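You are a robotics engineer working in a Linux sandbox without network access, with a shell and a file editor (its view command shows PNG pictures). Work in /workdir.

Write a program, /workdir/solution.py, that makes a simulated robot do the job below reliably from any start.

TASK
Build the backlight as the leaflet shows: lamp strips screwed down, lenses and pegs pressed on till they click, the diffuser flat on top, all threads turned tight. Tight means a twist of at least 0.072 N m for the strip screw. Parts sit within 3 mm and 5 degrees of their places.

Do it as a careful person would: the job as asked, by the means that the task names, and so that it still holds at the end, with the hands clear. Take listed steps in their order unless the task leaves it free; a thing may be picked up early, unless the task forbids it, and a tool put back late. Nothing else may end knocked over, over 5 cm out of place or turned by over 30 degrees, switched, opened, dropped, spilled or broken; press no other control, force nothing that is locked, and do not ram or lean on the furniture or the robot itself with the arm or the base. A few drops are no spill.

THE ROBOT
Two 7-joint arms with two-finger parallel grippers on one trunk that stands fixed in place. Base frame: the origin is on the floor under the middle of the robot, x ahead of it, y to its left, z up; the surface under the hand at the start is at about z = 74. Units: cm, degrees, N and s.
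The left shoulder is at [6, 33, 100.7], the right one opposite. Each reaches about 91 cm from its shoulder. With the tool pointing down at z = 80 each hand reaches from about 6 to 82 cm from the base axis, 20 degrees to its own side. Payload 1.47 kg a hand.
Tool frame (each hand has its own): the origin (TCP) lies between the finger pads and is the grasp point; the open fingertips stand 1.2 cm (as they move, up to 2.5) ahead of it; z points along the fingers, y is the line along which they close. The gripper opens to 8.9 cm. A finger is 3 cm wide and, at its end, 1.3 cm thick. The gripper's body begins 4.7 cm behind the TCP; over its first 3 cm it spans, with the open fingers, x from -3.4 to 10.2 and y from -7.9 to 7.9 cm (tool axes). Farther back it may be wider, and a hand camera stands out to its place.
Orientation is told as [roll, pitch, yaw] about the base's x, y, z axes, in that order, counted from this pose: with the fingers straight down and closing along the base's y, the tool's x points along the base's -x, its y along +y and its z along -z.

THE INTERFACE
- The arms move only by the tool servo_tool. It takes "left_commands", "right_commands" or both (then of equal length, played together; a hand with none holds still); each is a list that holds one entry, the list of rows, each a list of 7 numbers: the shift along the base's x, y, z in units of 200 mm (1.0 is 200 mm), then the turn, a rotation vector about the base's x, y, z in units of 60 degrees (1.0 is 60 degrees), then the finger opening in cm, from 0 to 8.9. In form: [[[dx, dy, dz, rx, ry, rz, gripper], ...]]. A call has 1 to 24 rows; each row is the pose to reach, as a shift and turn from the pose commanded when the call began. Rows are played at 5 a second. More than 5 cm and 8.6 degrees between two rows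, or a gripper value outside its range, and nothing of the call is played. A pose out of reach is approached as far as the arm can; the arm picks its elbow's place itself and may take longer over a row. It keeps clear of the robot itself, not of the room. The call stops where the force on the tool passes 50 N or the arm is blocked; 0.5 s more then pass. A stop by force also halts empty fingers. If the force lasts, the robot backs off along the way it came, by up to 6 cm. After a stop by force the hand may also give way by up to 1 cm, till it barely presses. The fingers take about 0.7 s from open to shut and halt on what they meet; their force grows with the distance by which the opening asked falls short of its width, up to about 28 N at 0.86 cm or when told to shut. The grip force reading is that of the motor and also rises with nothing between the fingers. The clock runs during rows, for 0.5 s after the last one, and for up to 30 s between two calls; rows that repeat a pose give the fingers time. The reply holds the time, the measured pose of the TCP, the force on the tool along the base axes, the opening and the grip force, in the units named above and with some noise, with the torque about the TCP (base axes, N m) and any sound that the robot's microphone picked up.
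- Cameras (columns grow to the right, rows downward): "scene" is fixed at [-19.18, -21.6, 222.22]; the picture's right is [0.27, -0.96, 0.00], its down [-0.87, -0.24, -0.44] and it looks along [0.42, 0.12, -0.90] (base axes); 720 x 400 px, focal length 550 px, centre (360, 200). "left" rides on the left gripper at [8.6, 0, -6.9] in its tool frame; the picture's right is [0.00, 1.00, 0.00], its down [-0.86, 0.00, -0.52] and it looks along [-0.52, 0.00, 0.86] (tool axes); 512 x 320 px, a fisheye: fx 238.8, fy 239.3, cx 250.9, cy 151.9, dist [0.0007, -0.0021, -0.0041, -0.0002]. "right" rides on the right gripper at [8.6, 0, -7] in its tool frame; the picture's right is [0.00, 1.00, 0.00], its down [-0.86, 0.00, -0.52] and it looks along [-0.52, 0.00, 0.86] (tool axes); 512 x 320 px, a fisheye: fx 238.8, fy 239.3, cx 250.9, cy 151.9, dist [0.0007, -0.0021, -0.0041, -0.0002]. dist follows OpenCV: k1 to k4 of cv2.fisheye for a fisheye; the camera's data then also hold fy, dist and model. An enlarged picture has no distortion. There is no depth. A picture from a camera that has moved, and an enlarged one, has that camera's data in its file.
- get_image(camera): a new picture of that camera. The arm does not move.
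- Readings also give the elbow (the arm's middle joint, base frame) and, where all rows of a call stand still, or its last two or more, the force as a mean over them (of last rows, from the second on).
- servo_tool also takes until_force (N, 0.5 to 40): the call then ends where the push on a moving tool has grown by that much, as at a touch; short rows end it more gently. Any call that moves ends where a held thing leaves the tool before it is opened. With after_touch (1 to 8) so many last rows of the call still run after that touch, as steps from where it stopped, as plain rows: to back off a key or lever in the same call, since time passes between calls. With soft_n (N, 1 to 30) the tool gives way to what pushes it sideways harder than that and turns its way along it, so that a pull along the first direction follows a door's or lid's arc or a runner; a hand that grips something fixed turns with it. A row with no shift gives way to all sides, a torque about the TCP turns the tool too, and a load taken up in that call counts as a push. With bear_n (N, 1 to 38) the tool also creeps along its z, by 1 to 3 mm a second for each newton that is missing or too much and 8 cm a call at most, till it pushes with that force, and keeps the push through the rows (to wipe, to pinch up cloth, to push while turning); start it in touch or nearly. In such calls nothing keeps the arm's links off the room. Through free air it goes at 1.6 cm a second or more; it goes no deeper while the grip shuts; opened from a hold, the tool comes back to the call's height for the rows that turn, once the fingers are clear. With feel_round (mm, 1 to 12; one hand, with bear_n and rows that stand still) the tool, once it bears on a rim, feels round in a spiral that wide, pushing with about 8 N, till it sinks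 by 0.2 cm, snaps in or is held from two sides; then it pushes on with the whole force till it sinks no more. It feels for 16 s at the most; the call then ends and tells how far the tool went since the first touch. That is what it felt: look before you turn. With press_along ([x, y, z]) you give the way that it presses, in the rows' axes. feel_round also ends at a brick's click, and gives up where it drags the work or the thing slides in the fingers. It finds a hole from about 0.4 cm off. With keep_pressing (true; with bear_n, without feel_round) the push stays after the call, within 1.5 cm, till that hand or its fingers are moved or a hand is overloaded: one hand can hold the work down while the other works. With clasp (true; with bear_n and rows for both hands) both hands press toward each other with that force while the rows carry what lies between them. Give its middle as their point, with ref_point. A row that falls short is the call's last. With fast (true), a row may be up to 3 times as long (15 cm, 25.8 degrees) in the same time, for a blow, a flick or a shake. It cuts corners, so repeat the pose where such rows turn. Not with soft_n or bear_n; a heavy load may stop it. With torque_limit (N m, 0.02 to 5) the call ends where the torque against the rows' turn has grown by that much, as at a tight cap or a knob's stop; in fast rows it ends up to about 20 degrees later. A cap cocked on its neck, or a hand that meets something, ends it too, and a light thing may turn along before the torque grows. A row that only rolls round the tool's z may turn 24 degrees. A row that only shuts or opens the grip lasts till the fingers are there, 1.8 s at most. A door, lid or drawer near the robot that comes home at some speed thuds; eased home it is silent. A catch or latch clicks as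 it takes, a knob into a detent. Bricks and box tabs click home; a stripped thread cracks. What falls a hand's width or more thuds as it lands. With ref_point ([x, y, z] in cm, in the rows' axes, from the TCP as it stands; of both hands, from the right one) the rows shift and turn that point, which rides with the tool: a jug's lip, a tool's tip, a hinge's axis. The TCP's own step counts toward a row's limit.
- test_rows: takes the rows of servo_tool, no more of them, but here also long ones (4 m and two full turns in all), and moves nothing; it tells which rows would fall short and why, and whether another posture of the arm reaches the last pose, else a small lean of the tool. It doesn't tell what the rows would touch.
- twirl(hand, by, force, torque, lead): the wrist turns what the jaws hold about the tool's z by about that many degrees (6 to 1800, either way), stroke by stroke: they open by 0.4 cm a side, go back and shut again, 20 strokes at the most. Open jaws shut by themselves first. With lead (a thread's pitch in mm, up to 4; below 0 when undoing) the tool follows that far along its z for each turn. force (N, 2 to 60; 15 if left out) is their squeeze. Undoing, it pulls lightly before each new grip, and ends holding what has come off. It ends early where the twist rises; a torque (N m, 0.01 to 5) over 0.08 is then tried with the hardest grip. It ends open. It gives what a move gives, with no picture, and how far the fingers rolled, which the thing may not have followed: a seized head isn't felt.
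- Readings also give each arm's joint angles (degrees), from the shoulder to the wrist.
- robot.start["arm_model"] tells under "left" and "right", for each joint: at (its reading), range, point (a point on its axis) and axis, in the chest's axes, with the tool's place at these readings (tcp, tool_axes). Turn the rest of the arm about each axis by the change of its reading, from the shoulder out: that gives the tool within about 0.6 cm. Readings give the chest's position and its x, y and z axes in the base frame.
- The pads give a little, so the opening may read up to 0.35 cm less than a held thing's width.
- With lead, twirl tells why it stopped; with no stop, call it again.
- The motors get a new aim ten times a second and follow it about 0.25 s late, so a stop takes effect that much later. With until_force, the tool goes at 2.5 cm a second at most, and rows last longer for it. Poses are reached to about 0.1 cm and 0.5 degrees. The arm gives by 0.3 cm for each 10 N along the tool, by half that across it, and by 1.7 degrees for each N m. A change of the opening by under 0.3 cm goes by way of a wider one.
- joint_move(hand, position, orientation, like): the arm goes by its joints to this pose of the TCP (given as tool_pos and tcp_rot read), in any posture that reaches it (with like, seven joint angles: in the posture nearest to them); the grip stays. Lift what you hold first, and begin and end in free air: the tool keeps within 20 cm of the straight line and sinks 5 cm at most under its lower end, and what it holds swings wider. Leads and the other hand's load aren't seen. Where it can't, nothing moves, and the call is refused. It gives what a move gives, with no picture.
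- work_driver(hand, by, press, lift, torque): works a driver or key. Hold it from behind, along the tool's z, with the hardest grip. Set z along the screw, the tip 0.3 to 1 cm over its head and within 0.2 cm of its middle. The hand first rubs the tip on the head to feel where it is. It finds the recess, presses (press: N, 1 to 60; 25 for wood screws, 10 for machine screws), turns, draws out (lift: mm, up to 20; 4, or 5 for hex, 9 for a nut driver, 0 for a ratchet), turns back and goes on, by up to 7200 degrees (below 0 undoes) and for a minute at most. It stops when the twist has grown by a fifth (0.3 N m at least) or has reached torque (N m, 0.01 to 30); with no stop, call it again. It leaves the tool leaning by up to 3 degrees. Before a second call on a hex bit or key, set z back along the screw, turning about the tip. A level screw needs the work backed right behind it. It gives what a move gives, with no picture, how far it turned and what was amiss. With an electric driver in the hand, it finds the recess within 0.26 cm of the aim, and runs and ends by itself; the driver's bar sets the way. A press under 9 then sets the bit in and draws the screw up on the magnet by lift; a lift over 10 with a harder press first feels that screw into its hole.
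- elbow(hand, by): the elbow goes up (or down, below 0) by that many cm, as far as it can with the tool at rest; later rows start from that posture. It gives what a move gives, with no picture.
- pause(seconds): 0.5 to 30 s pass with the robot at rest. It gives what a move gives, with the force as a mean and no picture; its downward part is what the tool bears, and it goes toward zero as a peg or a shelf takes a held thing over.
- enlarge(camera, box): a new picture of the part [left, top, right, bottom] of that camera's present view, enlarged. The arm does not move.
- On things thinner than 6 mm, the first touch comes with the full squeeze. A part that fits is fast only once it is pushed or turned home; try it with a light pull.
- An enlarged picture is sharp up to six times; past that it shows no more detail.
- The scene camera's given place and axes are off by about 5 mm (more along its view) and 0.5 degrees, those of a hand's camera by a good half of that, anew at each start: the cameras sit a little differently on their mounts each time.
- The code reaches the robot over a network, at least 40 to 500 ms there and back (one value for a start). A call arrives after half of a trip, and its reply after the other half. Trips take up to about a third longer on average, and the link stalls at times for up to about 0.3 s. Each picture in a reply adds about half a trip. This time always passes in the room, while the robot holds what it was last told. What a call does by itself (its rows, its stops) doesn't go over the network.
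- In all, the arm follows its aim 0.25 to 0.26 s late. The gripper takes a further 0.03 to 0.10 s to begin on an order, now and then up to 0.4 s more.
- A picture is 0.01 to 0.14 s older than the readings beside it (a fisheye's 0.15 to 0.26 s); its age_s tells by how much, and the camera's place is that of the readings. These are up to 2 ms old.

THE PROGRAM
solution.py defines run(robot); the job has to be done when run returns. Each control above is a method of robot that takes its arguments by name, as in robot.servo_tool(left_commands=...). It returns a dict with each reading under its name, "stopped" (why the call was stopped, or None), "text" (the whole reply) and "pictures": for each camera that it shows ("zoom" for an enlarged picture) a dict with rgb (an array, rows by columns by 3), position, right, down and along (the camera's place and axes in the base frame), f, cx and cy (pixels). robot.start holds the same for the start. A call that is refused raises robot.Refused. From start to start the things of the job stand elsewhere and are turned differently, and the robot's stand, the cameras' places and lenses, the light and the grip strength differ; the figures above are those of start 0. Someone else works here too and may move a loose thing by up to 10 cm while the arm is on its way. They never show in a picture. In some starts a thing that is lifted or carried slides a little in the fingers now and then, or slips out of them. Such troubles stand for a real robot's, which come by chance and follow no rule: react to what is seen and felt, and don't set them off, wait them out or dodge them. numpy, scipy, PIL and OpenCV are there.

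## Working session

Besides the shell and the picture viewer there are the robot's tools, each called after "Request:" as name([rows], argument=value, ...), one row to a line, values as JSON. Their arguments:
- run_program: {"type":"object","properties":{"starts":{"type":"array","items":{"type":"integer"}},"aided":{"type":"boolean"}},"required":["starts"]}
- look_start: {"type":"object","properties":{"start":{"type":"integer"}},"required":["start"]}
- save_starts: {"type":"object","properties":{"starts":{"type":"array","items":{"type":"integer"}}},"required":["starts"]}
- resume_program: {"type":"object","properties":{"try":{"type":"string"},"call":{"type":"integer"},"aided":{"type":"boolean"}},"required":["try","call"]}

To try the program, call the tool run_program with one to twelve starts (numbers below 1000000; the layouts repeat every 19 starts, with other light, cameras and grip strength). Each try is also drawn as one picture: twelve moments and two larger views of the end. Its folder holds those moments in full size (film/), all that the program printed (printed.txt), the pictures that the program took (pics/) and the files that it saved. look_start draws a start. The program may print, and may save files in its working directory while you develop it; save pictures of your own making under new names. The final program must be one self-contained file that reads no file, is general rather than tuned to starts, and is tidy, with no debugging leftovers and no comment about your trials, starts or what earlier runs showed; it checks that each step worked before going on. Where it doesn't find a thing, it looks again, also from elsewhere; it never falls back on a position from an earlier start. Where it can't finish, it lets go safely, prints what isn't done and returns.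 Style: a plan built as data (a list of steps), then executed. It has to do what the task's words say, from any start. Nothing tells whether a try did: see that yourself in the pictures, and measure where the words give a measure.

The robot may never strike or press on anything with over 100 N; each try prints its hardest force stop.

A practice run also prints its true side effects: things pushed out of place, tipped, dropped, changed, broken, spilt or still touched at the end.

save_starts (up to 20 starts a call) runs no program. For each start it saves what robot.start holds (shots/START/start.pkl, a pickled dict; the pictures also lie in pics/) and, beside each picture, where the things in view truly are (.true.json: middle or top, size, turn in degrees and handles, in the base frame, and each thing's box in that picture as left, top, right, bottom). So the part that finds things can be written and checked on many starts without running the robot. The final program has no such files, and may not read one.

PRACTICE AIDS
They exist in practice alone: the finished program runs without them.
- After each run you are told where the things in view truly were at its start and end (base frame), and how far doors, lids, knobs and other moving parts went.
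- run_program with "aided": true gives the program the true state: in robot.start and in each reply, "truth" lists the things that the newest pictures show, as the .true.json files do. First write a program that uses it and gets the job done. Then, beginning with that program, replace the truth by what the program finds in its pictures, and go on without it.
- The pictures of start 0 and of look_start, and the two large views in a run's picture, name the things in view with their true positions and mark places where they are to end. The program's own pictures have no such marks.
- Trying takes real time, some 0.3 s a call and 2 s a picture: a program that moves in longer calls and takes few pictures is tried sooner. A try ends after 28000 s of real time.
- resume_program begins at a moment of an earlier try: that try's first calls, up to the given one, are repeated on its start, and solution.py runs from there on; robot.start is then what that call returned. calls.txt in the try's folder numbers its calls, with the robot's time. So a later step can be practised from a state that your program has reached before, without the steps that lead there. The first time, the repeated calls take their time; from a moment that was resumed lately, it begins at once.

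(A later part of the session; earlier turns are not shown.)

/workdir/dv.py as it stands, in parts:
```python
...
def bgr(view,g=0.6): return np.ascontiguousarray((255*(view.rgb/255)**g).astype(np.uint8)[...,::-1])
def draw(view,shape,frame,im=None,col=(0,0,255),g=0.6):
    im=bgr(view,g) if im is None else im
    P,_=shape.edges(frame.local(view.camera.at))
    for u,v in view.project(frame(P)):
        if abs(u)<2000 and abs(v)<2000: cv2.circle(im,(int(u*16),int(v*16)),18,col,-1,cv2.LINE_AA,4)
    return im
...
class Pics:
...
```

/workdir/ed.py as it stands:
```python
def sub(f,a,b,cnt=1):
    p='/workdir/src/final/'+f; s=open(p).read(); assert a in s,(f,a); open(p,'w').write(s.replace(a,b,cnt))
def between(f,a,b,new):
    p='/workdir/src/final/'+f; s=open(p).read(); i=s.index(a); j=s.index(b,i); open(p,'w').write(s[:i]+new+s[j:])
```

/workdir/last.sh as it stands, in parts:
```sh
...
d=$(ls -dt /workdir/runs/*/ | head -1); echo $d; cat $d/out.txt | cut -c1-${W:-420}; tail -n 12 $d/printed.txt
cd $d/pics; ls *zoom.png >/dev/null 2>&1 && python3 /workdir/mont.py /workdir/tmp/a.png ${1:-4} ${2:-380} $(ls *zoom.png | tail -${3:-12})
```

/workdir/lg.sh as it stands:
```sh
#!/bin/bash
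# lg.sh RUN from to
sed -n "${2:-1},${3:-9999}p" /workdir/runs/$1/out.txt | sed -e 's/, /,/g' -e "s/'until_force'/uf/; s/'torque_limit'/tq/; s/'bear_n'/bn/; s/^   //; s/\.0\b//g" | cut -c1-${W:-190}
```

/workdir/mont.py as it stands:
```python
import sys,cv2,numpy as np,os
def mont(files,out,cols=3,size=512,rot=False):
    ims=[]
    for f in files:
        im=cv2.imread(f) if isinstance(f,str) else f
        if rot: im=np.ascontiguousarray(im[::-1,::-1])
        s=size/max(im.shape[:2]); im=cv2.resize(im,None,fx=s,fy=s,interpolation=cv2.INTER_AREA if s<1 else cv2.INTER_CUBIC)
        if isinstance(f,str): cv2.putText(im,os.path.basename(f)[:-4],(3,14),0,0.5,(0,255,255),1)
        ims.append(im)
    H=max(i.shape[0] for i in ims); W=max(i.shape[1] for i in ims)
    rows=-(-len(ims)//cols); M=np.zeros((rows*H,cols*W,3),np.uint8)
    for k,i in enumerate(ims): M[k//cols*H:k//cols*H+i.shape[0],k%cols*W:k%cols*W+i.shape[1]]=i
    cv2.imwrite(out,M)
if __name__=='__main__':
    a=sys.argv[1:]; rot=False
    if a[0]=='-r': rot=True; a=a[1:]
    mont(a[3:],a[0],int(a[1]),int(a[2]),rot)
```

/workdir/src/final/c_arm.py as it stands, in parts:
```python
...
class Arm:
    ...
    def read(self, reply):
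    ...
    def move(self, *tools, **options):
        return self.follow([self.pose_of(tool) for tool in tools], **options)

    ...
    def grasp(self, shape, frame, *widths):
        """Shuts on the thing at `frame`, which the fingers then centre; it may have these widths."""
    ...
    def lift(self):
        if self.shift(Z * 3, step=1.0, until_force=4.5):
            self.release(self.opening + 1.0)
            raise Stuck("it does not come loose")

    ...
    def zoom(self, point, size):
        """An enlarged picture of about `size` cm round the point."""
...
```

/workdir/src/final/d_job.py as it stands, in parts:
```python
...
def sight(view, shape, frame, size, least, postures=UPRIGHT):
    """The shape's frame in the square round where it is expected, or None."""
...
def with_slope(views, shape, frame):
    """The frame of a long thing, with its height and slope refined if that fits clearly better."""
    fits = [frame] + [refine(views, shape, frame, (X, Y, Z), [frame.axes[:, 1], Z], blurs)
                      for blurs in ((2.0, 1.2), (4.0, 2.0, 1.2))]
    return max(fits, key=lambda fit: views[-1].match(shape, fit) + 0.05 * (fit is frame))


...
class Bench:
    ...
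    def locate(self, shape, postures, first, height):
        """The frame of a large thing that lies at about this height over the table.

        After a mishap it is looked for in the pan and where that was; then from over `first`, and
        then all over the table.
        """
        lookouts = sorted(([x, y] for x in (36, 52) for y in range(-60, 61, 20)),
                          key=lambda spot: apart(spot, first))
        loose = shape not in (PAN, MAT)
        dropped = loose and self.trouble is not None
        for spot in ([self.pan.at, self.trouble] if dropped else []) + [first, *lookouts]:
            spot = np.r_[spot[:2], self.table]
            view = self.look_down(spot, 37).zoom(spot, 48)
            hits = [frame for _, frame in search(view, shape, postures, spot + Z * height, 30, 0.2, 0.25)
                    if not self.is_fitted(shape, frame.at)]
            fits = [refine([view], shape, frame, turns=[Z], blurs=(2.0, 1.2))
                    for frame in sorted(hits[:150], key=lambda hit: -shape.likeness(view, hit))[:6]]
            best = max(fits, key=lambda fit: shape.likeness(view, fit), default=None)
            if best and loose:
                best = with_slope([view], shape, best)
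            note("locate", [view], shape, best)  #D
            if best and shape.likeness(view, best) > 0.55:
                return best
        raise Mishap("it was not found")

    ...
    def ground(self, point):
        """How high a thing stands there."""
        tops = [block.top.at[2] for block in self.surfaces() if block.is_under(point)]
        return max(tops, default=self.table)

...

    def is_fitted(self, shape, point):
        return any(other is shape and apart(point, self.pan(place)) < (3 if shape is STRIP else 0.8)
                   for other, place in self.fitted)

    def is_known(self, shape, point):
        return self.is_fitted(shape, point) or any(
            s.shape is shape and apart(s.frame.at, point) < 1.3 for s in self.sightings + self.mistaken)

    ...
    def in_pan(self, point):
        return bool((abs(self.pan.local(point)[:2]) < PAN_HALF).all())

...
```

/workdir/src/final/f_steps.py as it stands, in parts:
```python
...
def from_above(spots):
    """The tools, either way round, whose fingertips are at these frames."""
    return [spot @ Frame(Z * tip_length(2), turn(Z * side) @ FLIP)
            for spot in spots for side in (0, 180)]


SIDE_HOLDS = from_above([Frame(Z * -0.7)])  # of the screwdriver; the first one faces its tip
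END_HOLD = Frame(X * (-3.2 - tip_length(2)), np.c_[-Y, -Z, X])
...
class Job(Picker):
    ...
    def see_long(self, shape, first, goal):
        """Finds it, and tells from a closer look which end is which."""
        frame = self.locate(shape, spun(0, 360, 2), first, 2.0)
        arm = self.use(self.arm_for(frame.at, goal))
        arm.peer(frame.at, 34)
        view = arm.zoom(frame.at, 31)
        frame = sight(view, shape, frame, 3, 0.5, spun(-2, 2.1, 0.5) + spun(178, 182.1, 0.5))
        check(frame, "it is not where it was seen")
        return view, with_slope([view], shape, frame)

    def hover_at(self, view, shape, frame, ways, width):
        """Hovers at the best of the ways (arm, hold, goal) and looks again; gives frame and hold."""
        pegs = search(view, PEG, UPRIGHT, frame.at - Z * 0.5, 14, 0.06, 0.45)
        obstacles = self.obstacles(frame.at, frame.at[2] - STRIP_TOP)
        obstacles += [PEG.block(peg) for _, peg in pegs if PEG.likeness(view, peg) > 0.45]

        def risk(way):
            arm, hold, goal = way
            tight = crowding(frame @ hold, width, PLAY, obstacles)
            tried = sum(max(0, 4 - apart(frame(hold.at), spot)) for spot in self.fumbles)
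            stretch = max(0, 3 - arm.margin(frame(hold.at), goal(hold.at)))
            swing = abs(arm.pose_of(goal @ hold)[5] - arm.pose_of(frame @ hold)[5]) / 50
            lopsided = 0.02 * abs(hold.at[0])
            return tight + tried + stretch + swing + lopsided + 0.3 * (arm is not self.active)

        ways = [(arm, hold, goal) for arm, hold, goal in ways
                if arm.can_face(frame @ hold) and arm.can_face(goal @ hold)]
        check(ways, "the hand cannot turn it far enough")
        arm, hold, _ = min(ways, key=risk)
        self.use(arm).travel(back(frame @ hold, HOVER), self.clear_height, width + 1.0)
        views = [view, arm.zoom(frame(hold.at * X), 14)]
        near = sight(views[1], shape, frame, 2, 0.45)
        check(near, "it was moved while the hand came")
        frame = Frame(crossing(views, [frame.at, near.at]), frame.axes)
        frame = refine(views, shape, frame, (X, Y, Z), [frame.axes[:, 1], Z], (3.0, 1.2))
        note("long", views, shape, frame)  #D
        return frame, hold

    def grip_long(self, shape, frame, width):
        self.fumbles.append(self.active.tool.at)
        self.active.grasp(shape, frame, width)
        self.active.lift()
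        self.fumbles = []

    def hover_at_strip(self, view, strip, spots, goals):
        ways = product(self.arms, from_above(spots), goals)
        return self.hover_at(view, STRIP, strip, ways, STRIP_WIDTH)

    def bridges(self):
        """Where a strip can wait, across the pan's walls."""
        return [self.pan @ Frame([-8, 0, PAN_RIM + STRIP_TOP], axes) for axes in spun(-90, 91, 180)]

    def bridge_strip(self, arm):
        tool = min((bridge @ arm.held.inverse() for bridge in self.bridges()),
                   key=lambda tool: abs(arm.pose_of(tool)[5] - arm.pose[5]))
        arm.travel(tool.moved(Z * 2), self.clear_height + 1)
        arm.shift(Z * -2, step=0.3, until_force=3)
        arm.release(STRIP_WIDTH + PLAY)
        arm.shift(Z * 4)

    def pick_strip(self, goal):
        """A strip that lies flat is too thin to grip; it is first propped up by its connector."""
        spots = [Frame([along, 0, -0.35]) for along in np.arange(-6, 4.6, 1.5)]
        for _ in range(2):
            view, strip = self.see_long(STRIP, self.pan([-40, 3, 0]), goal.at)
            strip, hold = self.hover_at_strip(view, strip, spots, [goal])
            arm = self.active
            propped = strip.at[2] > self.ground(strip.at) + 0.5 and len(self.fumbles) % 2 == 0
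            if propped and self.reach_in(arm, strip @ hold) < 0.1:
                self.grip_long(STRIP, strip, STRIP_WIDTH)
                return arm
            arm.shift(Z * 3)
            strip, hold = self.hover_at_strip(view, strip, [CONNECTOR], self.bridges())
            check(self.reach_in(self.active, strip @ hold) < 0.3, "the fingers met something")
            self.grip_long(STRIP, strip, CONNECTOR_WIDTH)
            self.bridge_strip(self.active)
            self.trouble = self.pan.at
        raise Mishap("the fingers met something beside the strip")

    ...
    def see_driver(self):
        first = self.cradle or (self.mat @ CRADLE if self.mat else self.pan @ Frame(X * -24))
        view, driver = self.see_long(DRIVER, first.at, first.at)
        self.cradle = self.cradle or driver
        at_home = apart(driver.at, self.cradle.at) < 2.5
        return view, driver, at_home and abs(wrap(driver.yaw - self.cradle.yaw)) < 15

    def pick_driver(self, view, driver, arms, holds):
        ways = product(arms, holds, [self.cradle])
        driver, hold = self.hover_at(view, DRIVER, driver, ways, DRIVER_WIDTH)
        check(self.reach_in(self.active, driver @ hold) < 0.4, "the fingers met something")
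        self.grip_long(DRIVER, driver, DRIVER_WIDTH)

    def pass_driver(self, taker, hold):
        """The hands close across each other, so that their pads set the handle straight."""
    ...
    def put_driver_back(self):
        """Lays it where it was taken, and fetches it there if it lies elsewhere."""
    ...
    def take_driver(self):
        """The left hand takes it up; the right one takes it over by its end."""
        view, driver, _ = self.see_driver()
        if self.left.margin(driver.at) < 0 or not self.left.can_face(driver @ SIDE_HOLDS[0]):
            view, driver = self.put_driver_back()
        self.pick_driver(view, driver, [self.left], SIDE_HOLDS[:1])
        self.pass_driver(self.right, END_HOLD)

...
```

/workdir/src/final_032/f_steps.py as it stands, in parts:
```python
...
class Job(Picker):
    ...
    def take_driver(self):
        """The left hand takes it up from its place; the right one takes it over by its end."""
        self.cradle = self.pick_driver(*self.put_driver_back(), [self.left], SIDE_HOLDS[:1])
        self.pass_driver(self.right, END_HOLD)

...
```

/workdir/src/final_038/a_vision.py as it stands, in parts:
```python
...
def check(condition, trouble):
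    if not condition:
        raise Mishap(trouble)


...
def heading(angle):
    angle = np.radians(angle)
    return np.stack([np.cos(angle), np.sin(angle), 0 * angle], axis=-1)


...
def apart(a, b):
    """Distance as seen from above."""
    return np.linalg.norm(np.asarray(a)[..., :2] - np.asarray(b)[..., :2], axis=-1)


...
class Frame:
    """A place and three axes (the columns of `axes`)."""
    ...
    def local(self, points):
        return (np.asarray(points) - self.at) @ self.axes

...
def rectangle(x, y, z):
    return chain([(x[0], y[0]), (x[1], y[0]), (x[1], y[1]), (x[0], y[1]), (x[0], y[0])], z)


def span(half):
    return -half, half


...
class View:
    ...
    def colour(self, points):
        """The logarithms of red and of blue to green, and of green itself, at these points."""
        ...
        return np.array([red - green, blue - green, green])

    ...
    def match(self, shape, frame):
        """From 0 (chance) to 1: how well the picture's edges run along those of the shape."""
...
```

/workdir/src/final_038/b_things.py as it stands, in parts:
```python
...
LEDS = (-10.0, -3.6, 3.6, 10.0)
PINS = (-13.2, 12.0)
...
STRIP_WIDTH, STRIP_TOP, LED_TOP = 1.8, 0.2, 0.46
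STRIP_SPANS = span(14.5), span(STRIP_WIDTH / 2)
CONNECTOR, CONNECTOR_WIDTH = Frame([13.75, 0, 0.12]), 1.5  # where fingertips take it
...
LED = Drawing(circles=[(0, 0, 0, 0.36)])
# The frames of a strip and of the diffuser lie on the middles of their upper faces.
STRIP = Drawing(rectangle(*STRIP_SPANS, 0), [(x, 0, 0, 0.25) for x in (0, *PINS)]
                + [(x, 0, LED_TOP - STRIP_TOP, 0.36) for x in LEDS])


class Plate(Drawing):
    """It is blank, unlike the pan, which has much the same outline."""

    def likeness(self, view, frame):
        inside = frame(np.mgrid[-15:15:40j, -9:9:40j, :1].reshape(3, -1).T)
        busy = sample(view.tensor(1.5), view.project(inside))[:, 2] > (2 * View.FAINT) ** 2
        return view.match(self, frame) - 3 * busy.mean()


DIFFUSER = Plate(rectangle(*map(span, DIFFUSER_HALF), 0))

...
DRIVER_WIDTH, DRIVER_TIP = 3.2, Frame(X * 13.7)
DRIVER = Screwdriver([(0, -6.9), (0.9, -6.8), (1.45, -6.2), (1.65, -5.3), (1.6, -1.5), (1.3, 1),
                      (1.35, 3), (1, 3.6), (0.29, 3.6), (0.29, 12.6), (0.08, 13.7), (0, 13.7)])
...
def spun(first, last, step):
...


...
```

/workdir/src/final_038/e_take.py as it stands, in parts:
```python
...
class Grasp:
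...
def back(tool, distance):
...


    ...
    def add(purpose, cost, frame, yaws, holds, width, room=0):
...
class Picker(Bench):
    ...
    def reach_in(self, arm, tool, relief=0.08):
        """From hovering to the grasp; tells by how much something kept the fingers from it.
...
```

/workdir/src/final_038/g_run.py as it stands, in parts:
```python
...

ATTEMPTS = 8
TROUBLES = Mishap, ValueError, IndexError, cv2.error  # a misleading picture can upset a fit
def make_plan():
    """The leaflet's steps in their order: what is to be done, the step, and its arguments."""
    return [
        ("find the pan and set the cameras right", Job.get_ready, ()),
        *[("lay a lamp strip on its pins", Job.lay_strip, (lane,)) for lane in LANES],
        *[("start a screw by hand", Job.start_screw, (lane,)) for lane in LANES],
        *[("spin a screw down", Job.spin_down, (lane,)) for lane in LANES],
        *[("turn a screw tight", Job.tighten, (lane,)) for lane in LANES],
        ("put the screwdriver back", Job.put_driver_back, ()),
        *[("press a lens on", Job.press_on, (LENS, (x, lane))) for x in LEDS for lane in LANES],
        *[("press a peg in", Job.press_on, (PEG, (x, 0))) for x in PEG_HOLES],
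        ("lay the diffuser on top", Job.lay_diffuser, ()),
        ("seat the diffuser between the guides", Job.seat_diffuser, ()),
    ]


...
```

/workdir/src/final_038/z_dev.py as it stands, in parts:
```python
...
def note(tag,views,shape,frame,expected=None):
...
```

```bash
cd /workdir; for s in 0 1 2 3; do echo "--- $s"; grep -h "^X\|MISHAP\|RECOVER\|grasp [0-9]\|long STRIP\|locate STRIP\|held strip\|strip ends\|sight STRIP.*NONE" runs/039_start$s/out.txt | sed -e 's/, /,/g; s/^ *//; s/lay a lamp strip on its pins//; s/\.0\b//g; s/STRIP //' | cut -c1-135 | if [ $s = 0 ]; then head -8; else tail -n 30; fi; done
```

```text
--- 0
locate [16] [0.89] [39.66,30.65,76.03] y-0.1 t0 TRUE [39.8,30.7] [75.6,76.6] 0 0
long [17,18] [0.9,0.95] [39.72,30.72,75.69] y-0.1 t0 TRUE [39.8,30.7] [75.6,76.6] 0 0
grasp 1.77 [1.8] [-0.03,0,2.1]
held strip [20] [0.77] [41.76,-11.1,79.47] y-89.8 t0 d [-0.05,-0.07,0] TRUE [41.8,-11.1] [79.3,80.5] -90 1
strip ends [0.23,0.06]
!! MISHAP  the strip is off its pins 
locate [25] [0.89] [41.97,-11.01,75.32] y-90.4 t1 TRUE [41.9,-11] [74.9,76.5] -90 1
long [26,27] [0.89,0.89] [41.91,-10.97,75.42] y-90.4 t1 TRUE [41.9,-11] [74.9,76.5] -90 1
--- 1
grasp 1.82 [1.8] [-0.01,-0,2.18]
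X DROPPED left [41.52,-1.18,82.57,0.6,0.2,-43.8]
!! MISHAP  the left hand lost what it held 
locate [32] [0.78] [42.09,-1.03,76.46] y132.6 t5 TRUE [42,-1] [74.9,78.6] -47 7
long [33,34] [0.79,0.79] [42.09,-0.99,76.37] y132.6 t5 TRUE [42,-1] [74.9,78.6] -47 7
grasp 1.81 [1.8] [-0.01,0,2.17]
held strip [36] [0.89] [43.96,-5.54,79.55] y-91.9 t0 d [0.06,-0.03,0] TRUE [44,-5.6] [79.2,80.7] 88 8
strip ends [0.64,0.65]
!! MISHAP  the strip is off its pins 
locate [41] [0.86] [43.27,-5.47,75.38] y88.4 t0 TRUE [43.2,-5.5] [74.9,76.5] 89 22
long [42,43] [0.89,0.87] [43.28,-5.48,75.39] y88.4 t0 TRUE [43.2,-5.5] [74.9,76.5] 89 22
!! MISHAP  it was moved while the hand came 
locate [47] [0.85] [43.33,-5.54,75.42] y88.4 t0 TRUE [43.2,-5.5] [74.9,76.5] 89 22
long [48,49] [0.9,0.76] [43.29,-5.51,75.39] y88.6 t0 TRUE [43.2,-5.5] [74.9,76.5] 89 22
!! MISHAP  it was moved while the hand came 
locate [53] [0.86] [43.31,-5.51,75.39] y88.4 t0 TRUE [43.2,-5.5] [74.9,76.5] 89 22
long [54,55] [0.91,0.87] [43.3,-5.51,75.37] y88.4 t0 TRUE [43.2,-5.5] [74.9,76.5] 89 22
long [54,56] [0.91,0.85] [43.29,-5.51,75.42] y88.5 t0 TRUE [43.2,-5.5] [74.9,76.5] 89 22
grasp 1.47 [1.5] [-13.74,-0,2.67]
locate [57] [0.71] [39.78,2.48,77.42] y178.8 t1 TRUE [39.7,2.5] [77.2,78.2] -1 0
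long [58,59] [0.9,0.93] [39.76,2.51,77.37] y-1.2 t0 TRUE [39.7,2.5] [77.2,78.2] -1 0
grasp 1.81 [1.8] [-0,-0,2.12]
X DROPPED left [42.31,-2.4,82.53,-0.3,0.2,-55.4]
!! MISHAP  the left hand lost what it held 
locate [62] [0.78] [42.24,-2.4,76.31] y124.3 t3 TRUE [42.1,-2.4] [75.2,78.4] -56 7
long [63,64] [0.79,0.8] [42.19,-2.38,76.43] y124.3 t4 TRUE [42.1,-2.4] [75.2,78.4] -56 7
grasp 1.81 [1.8] [0.01,0,2.16]
held strip [66] [0.89] [44.08,-5.54,79.56] y-91.9 t0 d [0.06,-0.02,0] TRUE [44.1,-5.5] [79.3,80.7] 88 10
strip ends [0.66,0.65]
!! MISHAP  the strip is off its pins 
--- 2
long [23,24] [0.92,0.95] [39.78,22.19,75.75] y0 t0 TRUE [39.8,22.1] [75.6,76.6] 0 0
grasp 1.79 [1.8] [0.01,0,2.17]
held strip [26] [0.93] [43.48,-15.76,79.9] y-95.1 t0 d [-0.01,-0.01,0] TRUE [43.5,-15.8] [79.6,80.9] -95 1
strip ends [0.04,0.07]
locate [29] [0.78] [40.73,14.04,75.48] y153.5 t3 TRUE [40.7,14] [74.4,77.2] -26 4
long [30,31] [0.8,0.84] [40.72,14.08,75.44] y153.7 t3 TRUE [40.7,14] [74.4,77.2] -26 4
sight [32] NONE
!! MISHAP  it was moved while the hand came 
locate [35] [0.52] [42.91,-19.12,76.02] y-95.5 t0
locate [36] [0.66] [40.57,14.18,76.02] y-26.4 t0 TRUE [40.8,14] [74.4,77.2] -26 4
long [37,38] [0.94,0.94] [40.75,14.12,75.46] y-26.3 t3 TRUE [40.8,14] [74.4,77.2] -26 4
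long [37,39] [0.94,0.95] [40.74,14.13,75.51] y-26.3 t3 TRUE [40.8,14] [74.4,77.2] -26 4
grasp 1.39 [1.5] [-13.63,-0,2.61]
X DROPPED right [52.86,-1.82,82.95,-0.3,-1.4,-13.2]
!! MISHAP  the right hand lost what it held 
locate [42] [0.55] [43.57,-12.18,76.02] y84.9 t0
!! MISHAP  it is not where it was seen 
locate [46] [0.55] [43.6,-12.2,76.02] y84.6 t0
!! MISHAP  it is not where it was seen 
locate [50] [0.55] [43.61,-12.2,76.02] y84.7 t0
long [51,52] [0.46,0.54] [43.78,-12.1,75.56] y84.7 t1
grasp 0.57 [1.8] [-0,-0,2.18]
!! MISHAP  the fingers did not shut on the thing as they should 
locate [55] [0.59] [43.59,-12.18,76.02] y84.9 t0
!! MISHAP  it is not where it was seen 
locate [59] [0.55] [43.6,-12.16,76.02] y84.7 t0
!! MISHAP  it is not where it was seen 
locate [63] [0.55] [43.59,-12.17,76.02] y84.8 t0
locate [64] [0.56] [43.8,-12.2,76.02] y84.9 t0
!! MISHAP  it is not where it was seen 
--- 3
grasp 0.5 [1.8] [0.06,0,2.14]
!! MISHAP  the fingers did not shut on the thing as they should 
locate [39] [0.53] [46.86,-6.28,76.03] y90.8 t0
locate [40] [0.57] [46.91,-6.4,76.03] y90.8 t0
!! MISHAP  it was moved while the hand came 
locate [45] [0.52] [46.9,-13.23,76.03] y-89.5 t0
locate [46] [0.52] [46.91,-6.17,76.03] y90.8 t0
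locate [47] [0.76] [44.72,16.85,75.08] y165.6 t1 TRUE [44.7,16.9] [74.4,76] -15 20
long [48,49] [0.93,0.91] [44.68,16.82,74.92] y-14.5 t0 TRUE [44.7,16.9] [74.4,76] -15 20
long [48,50] [0.92,0.82] [44.68,16.79,74.9] y-14.9 t0 TRUE [44.7,16.9] [74.4,76] -15 20
grasp 1.54 [1.5] [-13.69,-0,2.66]
X DROPPED left [57.07,6.94,83.05,0,0,-8.5]
!! MISHAP  the left hand lost what it held 
locate [53] [0.56] [46.84,-13.22,76.03] y-89.5 t0
long [54,55] [0.34,0.5] [46.87,-12.93,77.78] y-89.2 t2
grasp 0.68 [1.8] [0.06,0,2.19]
!! MISHAP  the fingers did not shut on the thing as they should 
locate [58] [0.55] [46.82,-6.27,76.03] y90.6 t0
locate [59] [0.58] [46.9,-6.4,76.03] y90.9 t0
long [60,61] [0.35,0.51] [46.91,-6.29,78] y91 t0
sight [62] NONE
!! MISHAP  it was moved while the hand came 
locate [65] [0.54] [46.85,-6.29,76.03] y90.7 t0
locate [66] [0.77] [43.25,8.93,76.96] y175.4 t8 TRUE [43.2,9] [74.8,80] -5 9
long [67,68] [0.79,0.81] [43.23,8.91,76.98] y175.4 t8 TRUE [43.2,9] [74.8,80] -5 9
long [67,69] [0.79,0.79] [43.23,8.95,77.13] y175.3 t9 TRUE [43.2,9] [74.8,80] -5 9
grasp 0.38 [1.5] [-13.73,0,2.63]
!! MISHAP  the fingers did not shut on the thing as they should 
locate [72] [0.56] [46.82,-6.27,76.03] y90.6 t0
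!! MISHAP  it is not where it was seen 
```

```bash
cd /workdir && python3 - <<'E'
from dv import *
ims=[]
for run,want in (('039_start1',(33,34,36,55,56)),('039_start3',(67,69,50))):
    P=Pics(run); done=set()
    for tag,n,ids,at,axes in P.fits:
        for i in ids:
            if n=='STRIP' and i in want and i not in done and tag in('long','held strip'):
                done.add(i); v=P[i]; im=draw(v,STRIP,Frame(at,axes)); im=cv2.resize(im,(480,480)); cv2.putText(im,str(i),(5,20),0,0.7,(255,0,0),2); ims.append(im)
cv2.imwrite('/tmp/a.png',np.vstack([np.hstack(ims[:4]),np.hstack(ims[4:8])]))
E
```

```text
(no output)
```

View /tmp/a.png

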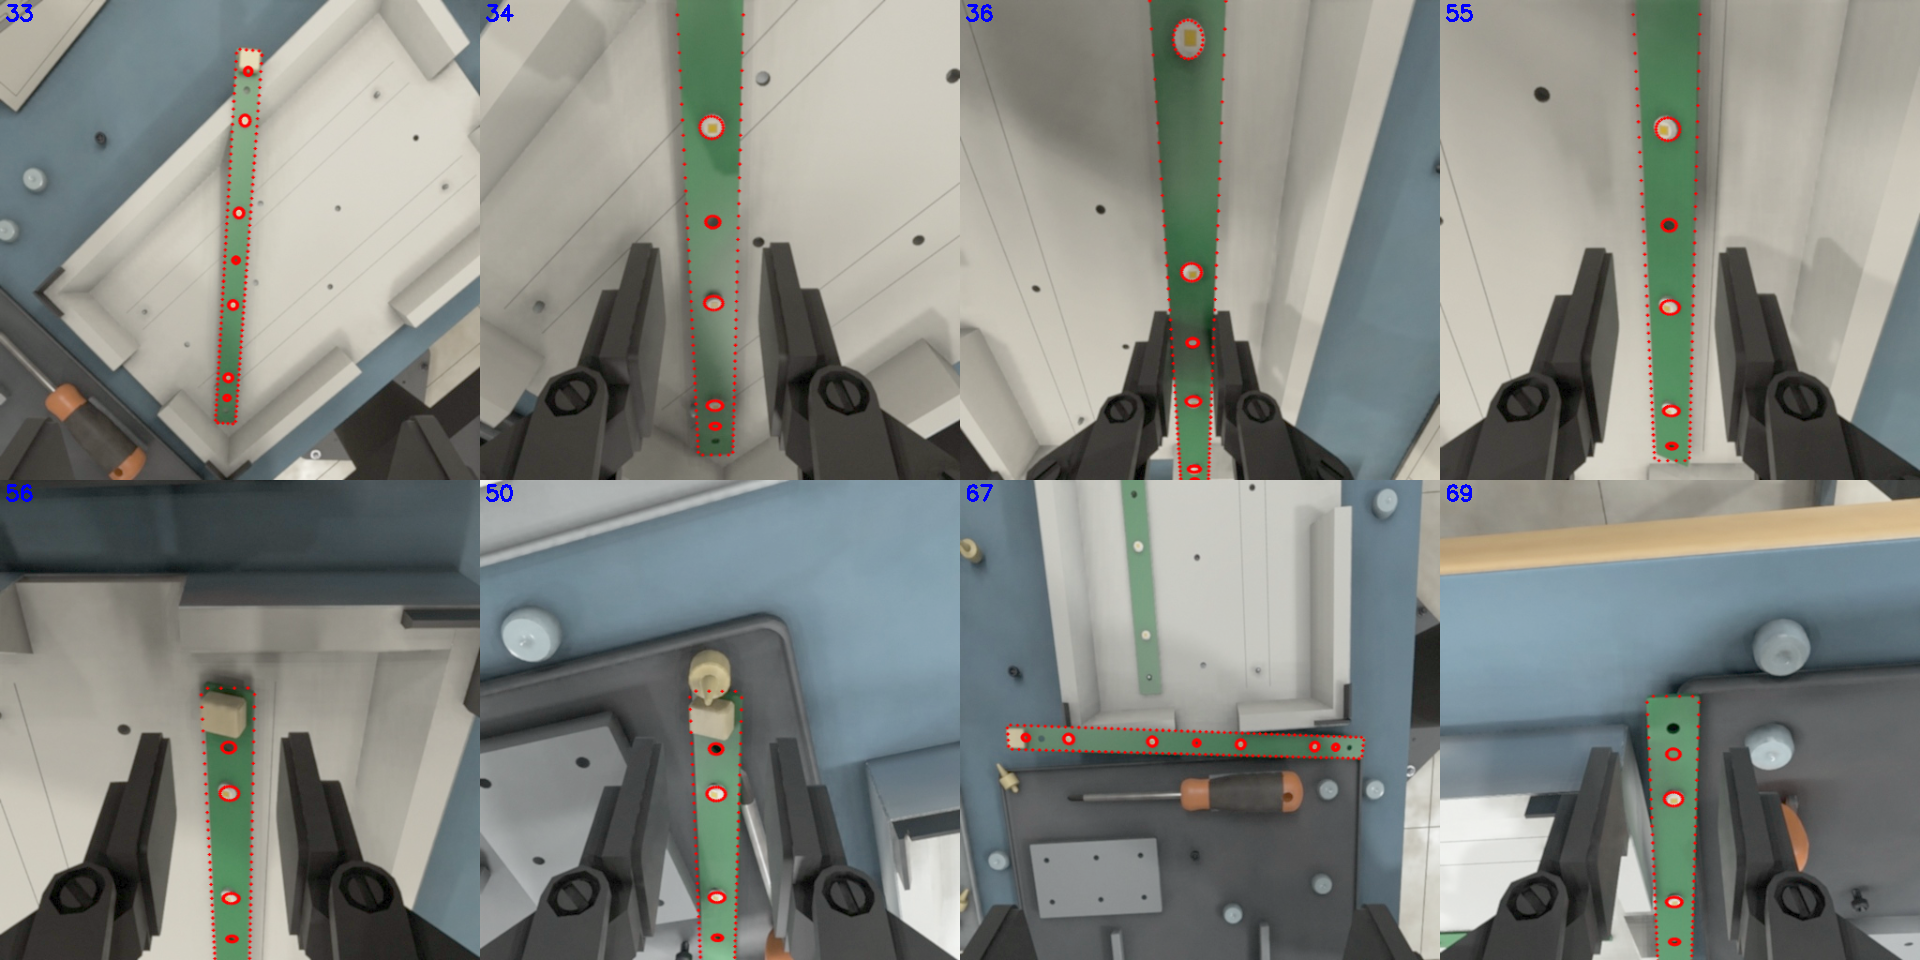

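```bash
cd /workdir && L=$(grep -n "SHORT" runs/039_start5/out.txt | sed -n 1p | cut -d: -f1); W=260 ./lg.sh 039_start5 $((L-5)) $((L+1)) | grep -v "settled\|PAN"; grep -h -B6 "did not shut" runs/039_start5/out.txt | grep -v "settled\|PAN" | cut -c1-150; echo; L=$(grep -n "X DROPPED" runs/039_start10/out.txt | sed -n 3p | cut -d: -f1); W=150 ./lg.sh 039_start10 $L $((L+45)) | grep -v "settled\|PAN\|==\|elbow" ; for s in 7 9; do grep -h -B5 "hands met\|slid" runs/039_start$s/out.txt | cut -c1-150; done; grep "strip height" runs/039_start0/out.txt | head -3
```

```text
strip ends [0.01,0.01]
-- done; call 137 t 295.4 rt 629
== lay a lamp strip on its pins (-4.5,)
locate STRIP [40] [0.88] [44.7,17.21,76.02] y0.5 t0 TRUE [44.8,17.2] [75.6,76.6] 0 0
sight STRIP [41] [0.92] [44.73,17.21,76.02] y0.6 t0 d [0.03,-0.01,0] TRUE [44.8,17.2] [75.6,76.6] 0 0
SHORT [45.24,13.94,100.49,0.3,-10.1,52.1] [44.73,17.21,81.67,0,0,0.58] [175.4,-51.3,-93.6,85.6,-55.7,80.8,28] ['right hand out of reach,approached as far as the arm can: row 9 (row 9: joint 1 at its end (1 is at the shoulder); short by 0.3 cm and 3 degrees)']
!! MISHAP lay a lamp strip on its pins the right arm fell short 
   long STRIP [63, 64] [0.92, 0.86] [34.36, -22.55, 75.47] y-88.9 t0 TRUE [34.3, -22.5] [74.9, 76.6] -89.0 25
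   > r {'until_force': 4} [34.51, -22.5, 79.13, -0.1, 0.5, 91.0] F [0.4, 0.0, -0.8] w 2.76 
   > r {'until_force': 3} [34.43, -22.59, 77.54, 0.0, 0.1, 91.3] F [0.1, 0.9, 0.2] w 2.76 
   grasp 1.01 [1.8] [-0.03, 0.0, 2.13]
!! MISHAP lay a lamp strip on its pins the fingers did not shut on the thing as they should 

X DROPPED DRIVER left [40.72,-6.44,92.8,0.1,0.1,74.4]
!! MISHAP drive the left hand lost what it held 
> l {uf: 5} [40.78,-6.37,95.78,0,0.1,74.4] F [-0.4,-0.3,-0.8] w 2.01 
locate DRIVER [27] [0.08] [27.1,-31.34,76.02] y91.1 t0
locate DRIVER [28] [0.76] [39.01,-6.31,76.02] y69.7 t0
sight DRIVER [29] [0.78] [39.03,-6.32,76.02] y70.1 t0 d [0.02,-0.01,0]
sight DRIVER [30] [0.24] [39,-6.42,76.02] y70.1 t0 d [-0.03,-0.1,0]
long DRIVER [29,30] [0.78,0.24] [39.03,-6.33,76.25] y70.1 t1
> l {uf: 4} [39.19,-6.32,79.59,0,0.7,70.1] F [-0.1,-0.1,-1] w 4.26 
> l {uf: 3} [39.13,-6.28,79.57,0,0.7,70.1] F [0.5,0.1,0.7] w 4.26 STOP
!! MISHAP drive the fingers met something 
> l {uf: 5} [39.25,-6.23,82.65,0,0.7,70.1] F [-0.5,1.2,1.1] w 4.26 
locate DRIVER [31] [0.08] [27.77,-31.4,76.02] y94.8 t0
locate DRIVER [32] [0.77] [39.03,-6.36,76.02] y70.5 t0
sight DRIVER [33] [0.8] [39.03,-6.34,76.02] y70.5 t0 d [0,0.02,0]
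sight DRIVER [34] [0.25] [39.01,-6.41,76.02] y70.5 t0 d [-0.03,-0.07,0]
long DRIVER [33,34] [0.79,0.29] [39.02,-6.36,76.14] y70.4 t1
> l {uf: 4} [39.03,-6.35,79.58,0,1.4,70.6] F [-0.6,2,3.3] w 4.14 
> l {uf: 3} [39.16,-6.38,79.55,-0.5,1.4,70.3] F [-0.9,-0.4,2.6] w 4.14 STOP
!! MISHAP drive the fingers met something 
> l {uf: 5} [39.17,-6.26,82.62,-0.4,1.4,70.3] F [-0.2,-0.2,-0.9] w 4.14 
locate DRIVER [35] [0.08] [28.04,-18.51,76.02] y-97.5 t0
locate DRIVER [36] [0.75] [39.1,-6.32,76.02] y72.4 t0
sight DRIVER [37] [0.78] [39.08,-6.35,76.02] y72.5 t0 d [-0.02,-0.03,0]
sight DRIVER [38] [0.21] [39.18,-6.34,76.02] y72.5 t0 d [0.09,0.01,0]
long DRIVER [37,38] [0.79,0.28] [39.14,-6.38,76.01] y72.6 t2
> l {uf: 4} [39.14,-6.27,79.56,-0.2,1.4,72.6] F [-0.7,0.3,0.5] w 4.17 STOP
!! MISHAP drive the fingers met something 
> l {uf: 5} [39.21,-6.19,82.61,-0.2,1.4,72.6] F [0.4,0.4,0.6] w 4.17 
locate DRIVER [39] [0.13] [26.85,-34.59,76.02] y-95.9 t0
locate DRIVER [40] [0.78] [39.1,-6.34,76.02] y72.4 t0
sight DRIVER [41] [0.78] [39.09,-6.33,76.02] y72.4 t0 d [-0,0.01,0]
sight DRIVER [42] [0.32] [39.01,-6.72,75.56] y72.5 t2 d [-0.06,-0.35,0]
long DRIVER [41,42] [0.8,0.35] [39.09,-6.42,76.21] y72.5 t3
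> l {uf: 4} [39.15,-6.29,79.58,0.1,2.7,72.4] F [-0.3,0.9,0.9] w 4.12 
> l {uf: 3} [39.25,-6.32,79.56,-0.3,2.9,72.4] F [-0.2,-0.5,1.7] w 4.12 STOP
!! MISHAP drive the fingers met something 
> l {uf: 5} [39.17,-6.15,82.62,0.2,2.8,72.4] F [0.2,-0.7,0.3] w 4.12 
   grasp 2.97 [3.2] [0.03, -0.0, 2.28]
   > l {'until_force': 4.5} [37.98, 5.95, 82.62, 0.1, 4.3, 43.0] F [0.6, 0.4, -0.4] w 2.97 
   > r {'until_force': 4} [40.02, -3.16, 98.67, 25.2, -0.3, 0.0] F [-0.4, 0.4, 1.5] w 5.68 
   settled 4 [0.03, -0.01, 0.02, -0.07, 0.06, -0.24]
   > r {'until_force': 3} [40.1, -3.01, 98.42, 25.4, -0.3, 0.1] F [-0.2, 0.3, 0.4] w 5.68 STOP
!! MISHAP drive the hands met 
   grasp 3.38 [3.2] [-0.01, 0.0, 5.64]
   sight MIDDLE_HOLES [43] [0.98] [46.53, -15.23, 74.91] y-89.9 t0 d [0.02, -0.01, 0.0]
   > r {'until_force': 2} [46.46, -15.25, 95.11, 0.1, 0.1, 23.9] F [-0.2, 0.5, -1.0] w 3.38 
   > r {'until_force': 2} [46.41, -15.19, 94.15, 0.1, 0.1, 23.9] F [-0.7, 0.3, -0.4] w 3.38 STOP
   sight BIT [44] [0.37] [45.91, -14.56, 77.42] y23.9 t180 d [-0.47, 0.61, 0.0]
!! MISHAP drive the screwdriver has slid in the fingers 
   strip height [0.09, -0.0, 0.3]
   strip height [0.09, -0.0, 0.3]
   strip height [0.09, -0.0, 0.3]
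```

```bash
cd /workdir && python3 - <<'E'
from dv import *
ims=[]
P=Pics('039_start10'); F=[f for f in P.fits if f[1]=='DRIVER' and f[0]=='long'][-3:]
for tag,n,ids,at,axes in F[-2:]:
    for i in ids:
        v=P[i]; im=draw(v,DRIVER,Frame(at,axes)); im=cv2.resize(im,(400,400)); ims.append(im)
r=[np.hstack(ims)]; ims=[]
for s in (6,7,9,11):
    P=Pics('039_start%d'%s); ims.append(cv2.resize(bgr(P[max(P.d)]),(400,400)))
cv2.imwrite('/tmp/a.png',np.vstack(r+[np.hstack(ims)]))
E
```

```text
(no output)
```

View /tmp/a.png

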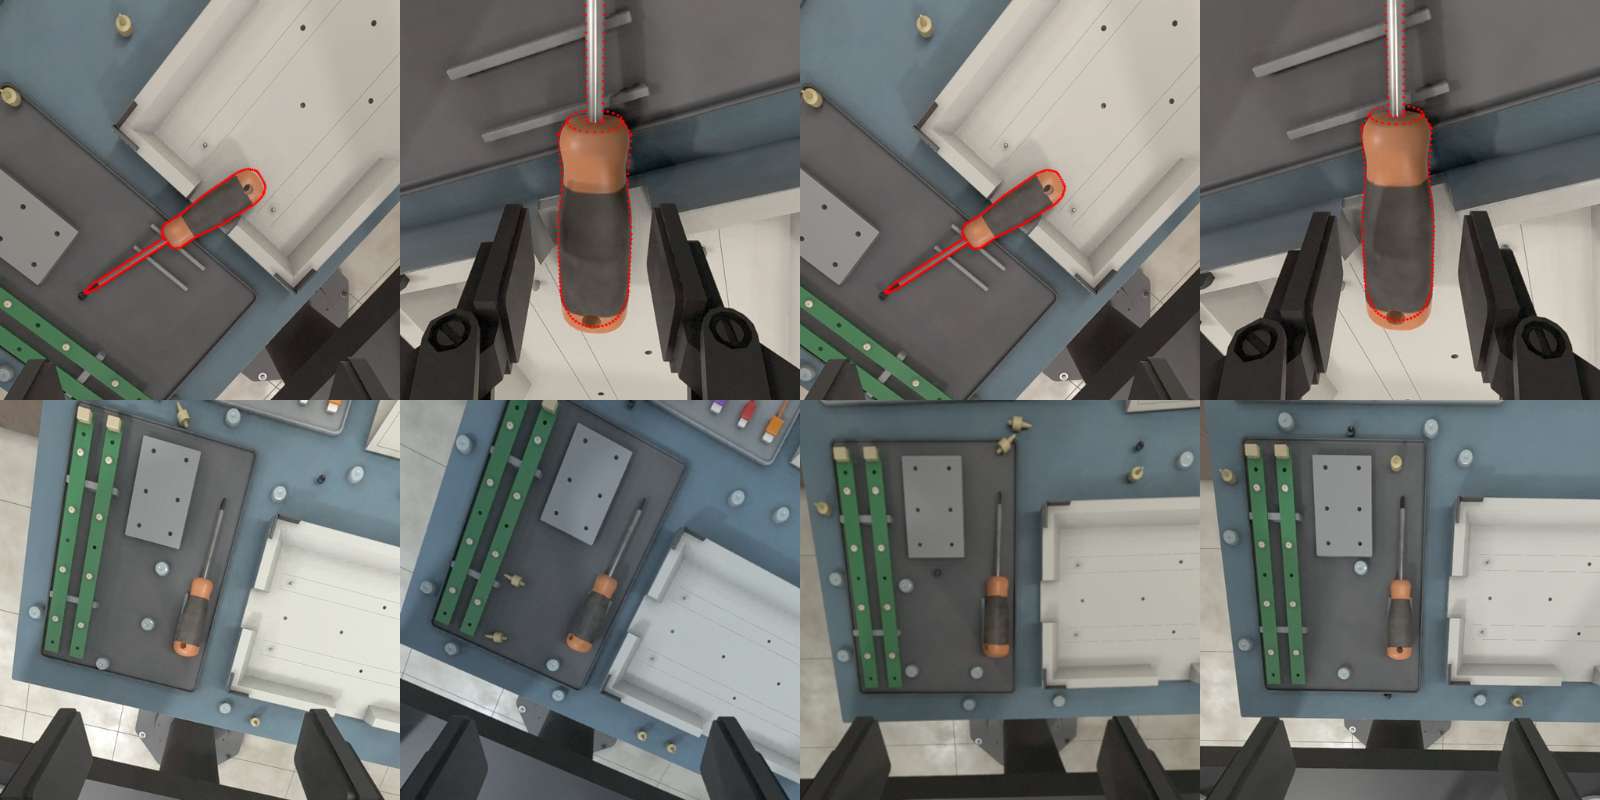

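```bash
cd /workdir && python3 - <<'E'
import glob,re
R=[]
for f in glob.glob('runs/03[0-9]_start*/out.txt'):
    h=[]
    for l in open(f):
        if 'strip height' in l: h.append(eval(l.split('height')[1])[2])
        if 'strip ends' in l and h: R.append((h[0],h[-1],max(eval(l.split('ends')[1])))); h=[]
print(len(R)); print(sorted(R)[::6]); print([r for r in sorted(R) if r[0]>0.18 or r[2]>0.12])
exec(open('ed.py').read())
f='b_things.py'
between(f,'# The frames of a strip and','class Plate','''

class Strip(Drawing):
    """It is green, but for the pale connector at the end toward x."""

    def likeness(self, view, frame):
        ends = [frame(X * end + 0.3 * heading(np.arange(0, 360, 30))) for end in span(13.75)]
        tail, head = (view.colour(end)[0] for end in ends)
        return view.match(self, frame) - 0.4 * np.clip(tail - head, 0, 0.4)


''')
sub(f,'''DIFFUSER = Plate(''','''# The frames of a strip and of the diffuser lie on the middles of their upper faces.
STRIP = Strip(rectangle(*STRIP_SPANS, 0), [(x, 0, 0, 0.25) for x in (0, *PINS)]
              + [(x, 0, LED_TOP - STRIP_TOP, 0.36) for x in LEDS])
DIFFUSER = Plate(''')
f='d_job.py'
sub(f,'if not self.is_fitted(shape, frame.at)]','if not (shape is STRIP and self.is_laid(frame))]')
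between(f,'    def is_fitted','    def is_known','''    def is_laid(self, strip):
        """Whether it runs along a strip that is fitted."""
        across = self.pan.local(strip([X * 5, X * -5]))[:, 1]
        return self.in_pan(strip.at) and any(
            shape is STRIP and abs(across - place[1]).max() < 1.2 for shape, place in self.fitted)

    def is_fitted(self, part, point):
        return any(shape is part and apart(point, self.pan(place)) < 0.8
                   for shape, place in self.fitted)

''')
f='f_steps.py'
between(f,'''        frame = sight(view, shape, frame, 3, 0.5, spun(-2''','    def hover_at(','''        fits = [sight(view, shape, frame @ Frame(axes=end), 3, 0.4, spun(-2, 2.1, 0.5))
                for end in spun(0, 360, 180)]
        fits = [with_slope([view], shape, fit) for fit in fits if fit]
        frame = max(fits, key=lambda fit: shape.likeness(view, fit), default=None)
        note("ends", [view], shape, frame)  #D
        check(frame and view.match(shape, frame) > 0.55, "it is not where it was seen")
        return view, frame

''')
sub(f,'arm.zoom(frame(hold.at * X), 14)]','arm.zoom(frame(0.7 * hold.at * X), 14)]')
between(f,'    def grip_long','    def hover_at_strip','''    def grip_long(self, shape, frame, hold, width, allowance):
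        """Tells whether the fingers got within `allowance` of the hold; if so, lifts the thing."""
        arm = self.active
        self.fumbles.append(frame(hold.at))
        if self.reach_in(arm, frame @ hold) > allowance:
            arm.move(back(arm.tool, 3))
            return False
        arm.grasp(shape, frame, width)
        arm.lift()
        self.fumbles = []
        return True

''')
between(f,'''            arm = self.active
            propped =''','''            self.bridge_strip(self.active)''','''            propped = strip.at[2] > self.ground(strip.at) + 0.5 and len(self.fumbles) % 3 != 1
            if propped and self.grip_long(STRIP, strip, hold, STRIP_WIDTH, 0.1):
                return self.active
            strip, hold = self.hover_at_strip(view, strip, [CONNECTOR], self.bridges())
            check(self.grip_long(STRIP, strip, hold, CONNECTOR_WIDTH, 0.3), "the fingers met something")
''')
sub(f,'''        check(self.reach_in(self.active, driver @ hold) < 0.4, "the fingers met something")
        self.grip_long(DRIVER, driver, DRIVER_WIDTH)
''','''        check(self.grip_long(DRIVER, driver, hold, DRIVER_WIDTH, 0.4), "the fingers met something")
''')
between(f,'''        view, driver, _ = self.see_driver()
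        if self.left.margin''','        self.pass_driver(self.right, END_HOLD)','''        self.pick_driver(*self.put_driver_back(), [self.left], SIDE_HOLDS[:1])
''')
sub(f,'''SIDE_HOLDS = from_above([Frame(Z * -0.7)])  # of the screwdriver; the first one faces its tip''',
'''# Where the screwdriver can be held; the first hold faces its tip.
SIDE_HOLDS = from_above([Frame([along, 0, -0.7]) for along in (0, -2.5, -5, 2)])''')
sub('g_run.py','ATTEMPTS = 8','ATTEMPTS = 10')
E
grep -n "def pick_strip" -A18 src/final/f_steps.py
```

```text
61
[(-0.03, -0.03, 0.04), (0.09, 0.09, 0.04), (0.13, 0.13, 0.05), (0.15, 0.15, 0.04), (0.16, 0.16, 0.02), (0.18, 0.18, 0.03), (0.21, 0.21, 0.06), (0.26, 0.26, 0.06), (0.33, 0.18, 0.05), (0.42, 0.15, 0.05), (0.55, 0.18, 0.03)]
[(0.19, 0.19, 0.05), (0.2, 0.2, 0.05), (0.21, 0.21, 0.06), (0.21, 0.21, 0.06), (0.22, 0.22, 0.02), (0.23, 0.23, 0.03), (0.23, 0.23, 0.04), (0.24, 0.24, 0.03), (0.26, 0.26, 0.04), (0.26, 0.26, 0.06), (0.27, 0.27, 0.03), (0.29, 0.29, 0.06), (0.3, 0.3, 0.23), (0.32, 0.17, 0.01), (0.33, 0.17, 0.05), (0.33, 0.18, 0.05), (0.36, 0.18, 0.04), (0.38, 0.12, 0.03), (0.4, 0.23, 0.02), (0.41, 0.14, 0.03), (0.42, 0.09, 0.04), (0.42, 0.15, 0.05), (0.42, 0.4, 0.65), (0.44, 0.44, 0.66), (0.46, 0.16, 0.06), (0.47, 0.26, 0.05), (0.53, 0.53, 0.27), (0.55, 0.18, 0.03)]
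132:    def pick_strip(self, goal):
133-        """A strip that lies flat is too thin to grip; it is first propped up by its connector."""
134-        spots = [Frame([along, 0, -0.35]) for along in np.arange(-6, 4.6, 1.5)]
135-        for _ in range(2):
136-            view, strip = self.see_long(STRIP, self.pan([-40, 3, 0]), goal.at)
137-            strip, hold = self.hover_at_strip(view, strip, spots, [goal])
138-            propped = strip.at[2] > self.ground(strip.at) + 0.5 and len(self.fumbles) % 3 != 1
139-            if propped and self.grip_long(STRIP, strip, hold, STRIP_WIDTH, 0.1):
140-                return self.active
141-            strip, hold = self.hover_at_strip(view, strip, [CONNECTOR], self.bridges())
142-            check(self.grip_long(STRIP, strip, hold, CONNECTOR_WIDTH, 0.3), "the fingers met something")
143-            self.bridge_strip(self.active)
144-            self.trouble = self.pan.at
145-        raise Mishap("the fingers met something beside the strip")
146-
147-    def lower_strip(self, arm, tool):
148-        """Down onto the pins; if it lands on top of them, it is rubbed round till it sinks."""
149-        arm.move(tool.moved(Z * 1.1), step=1.5)
150-        arm.settle(tool.moved(Z * 1.1))
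```

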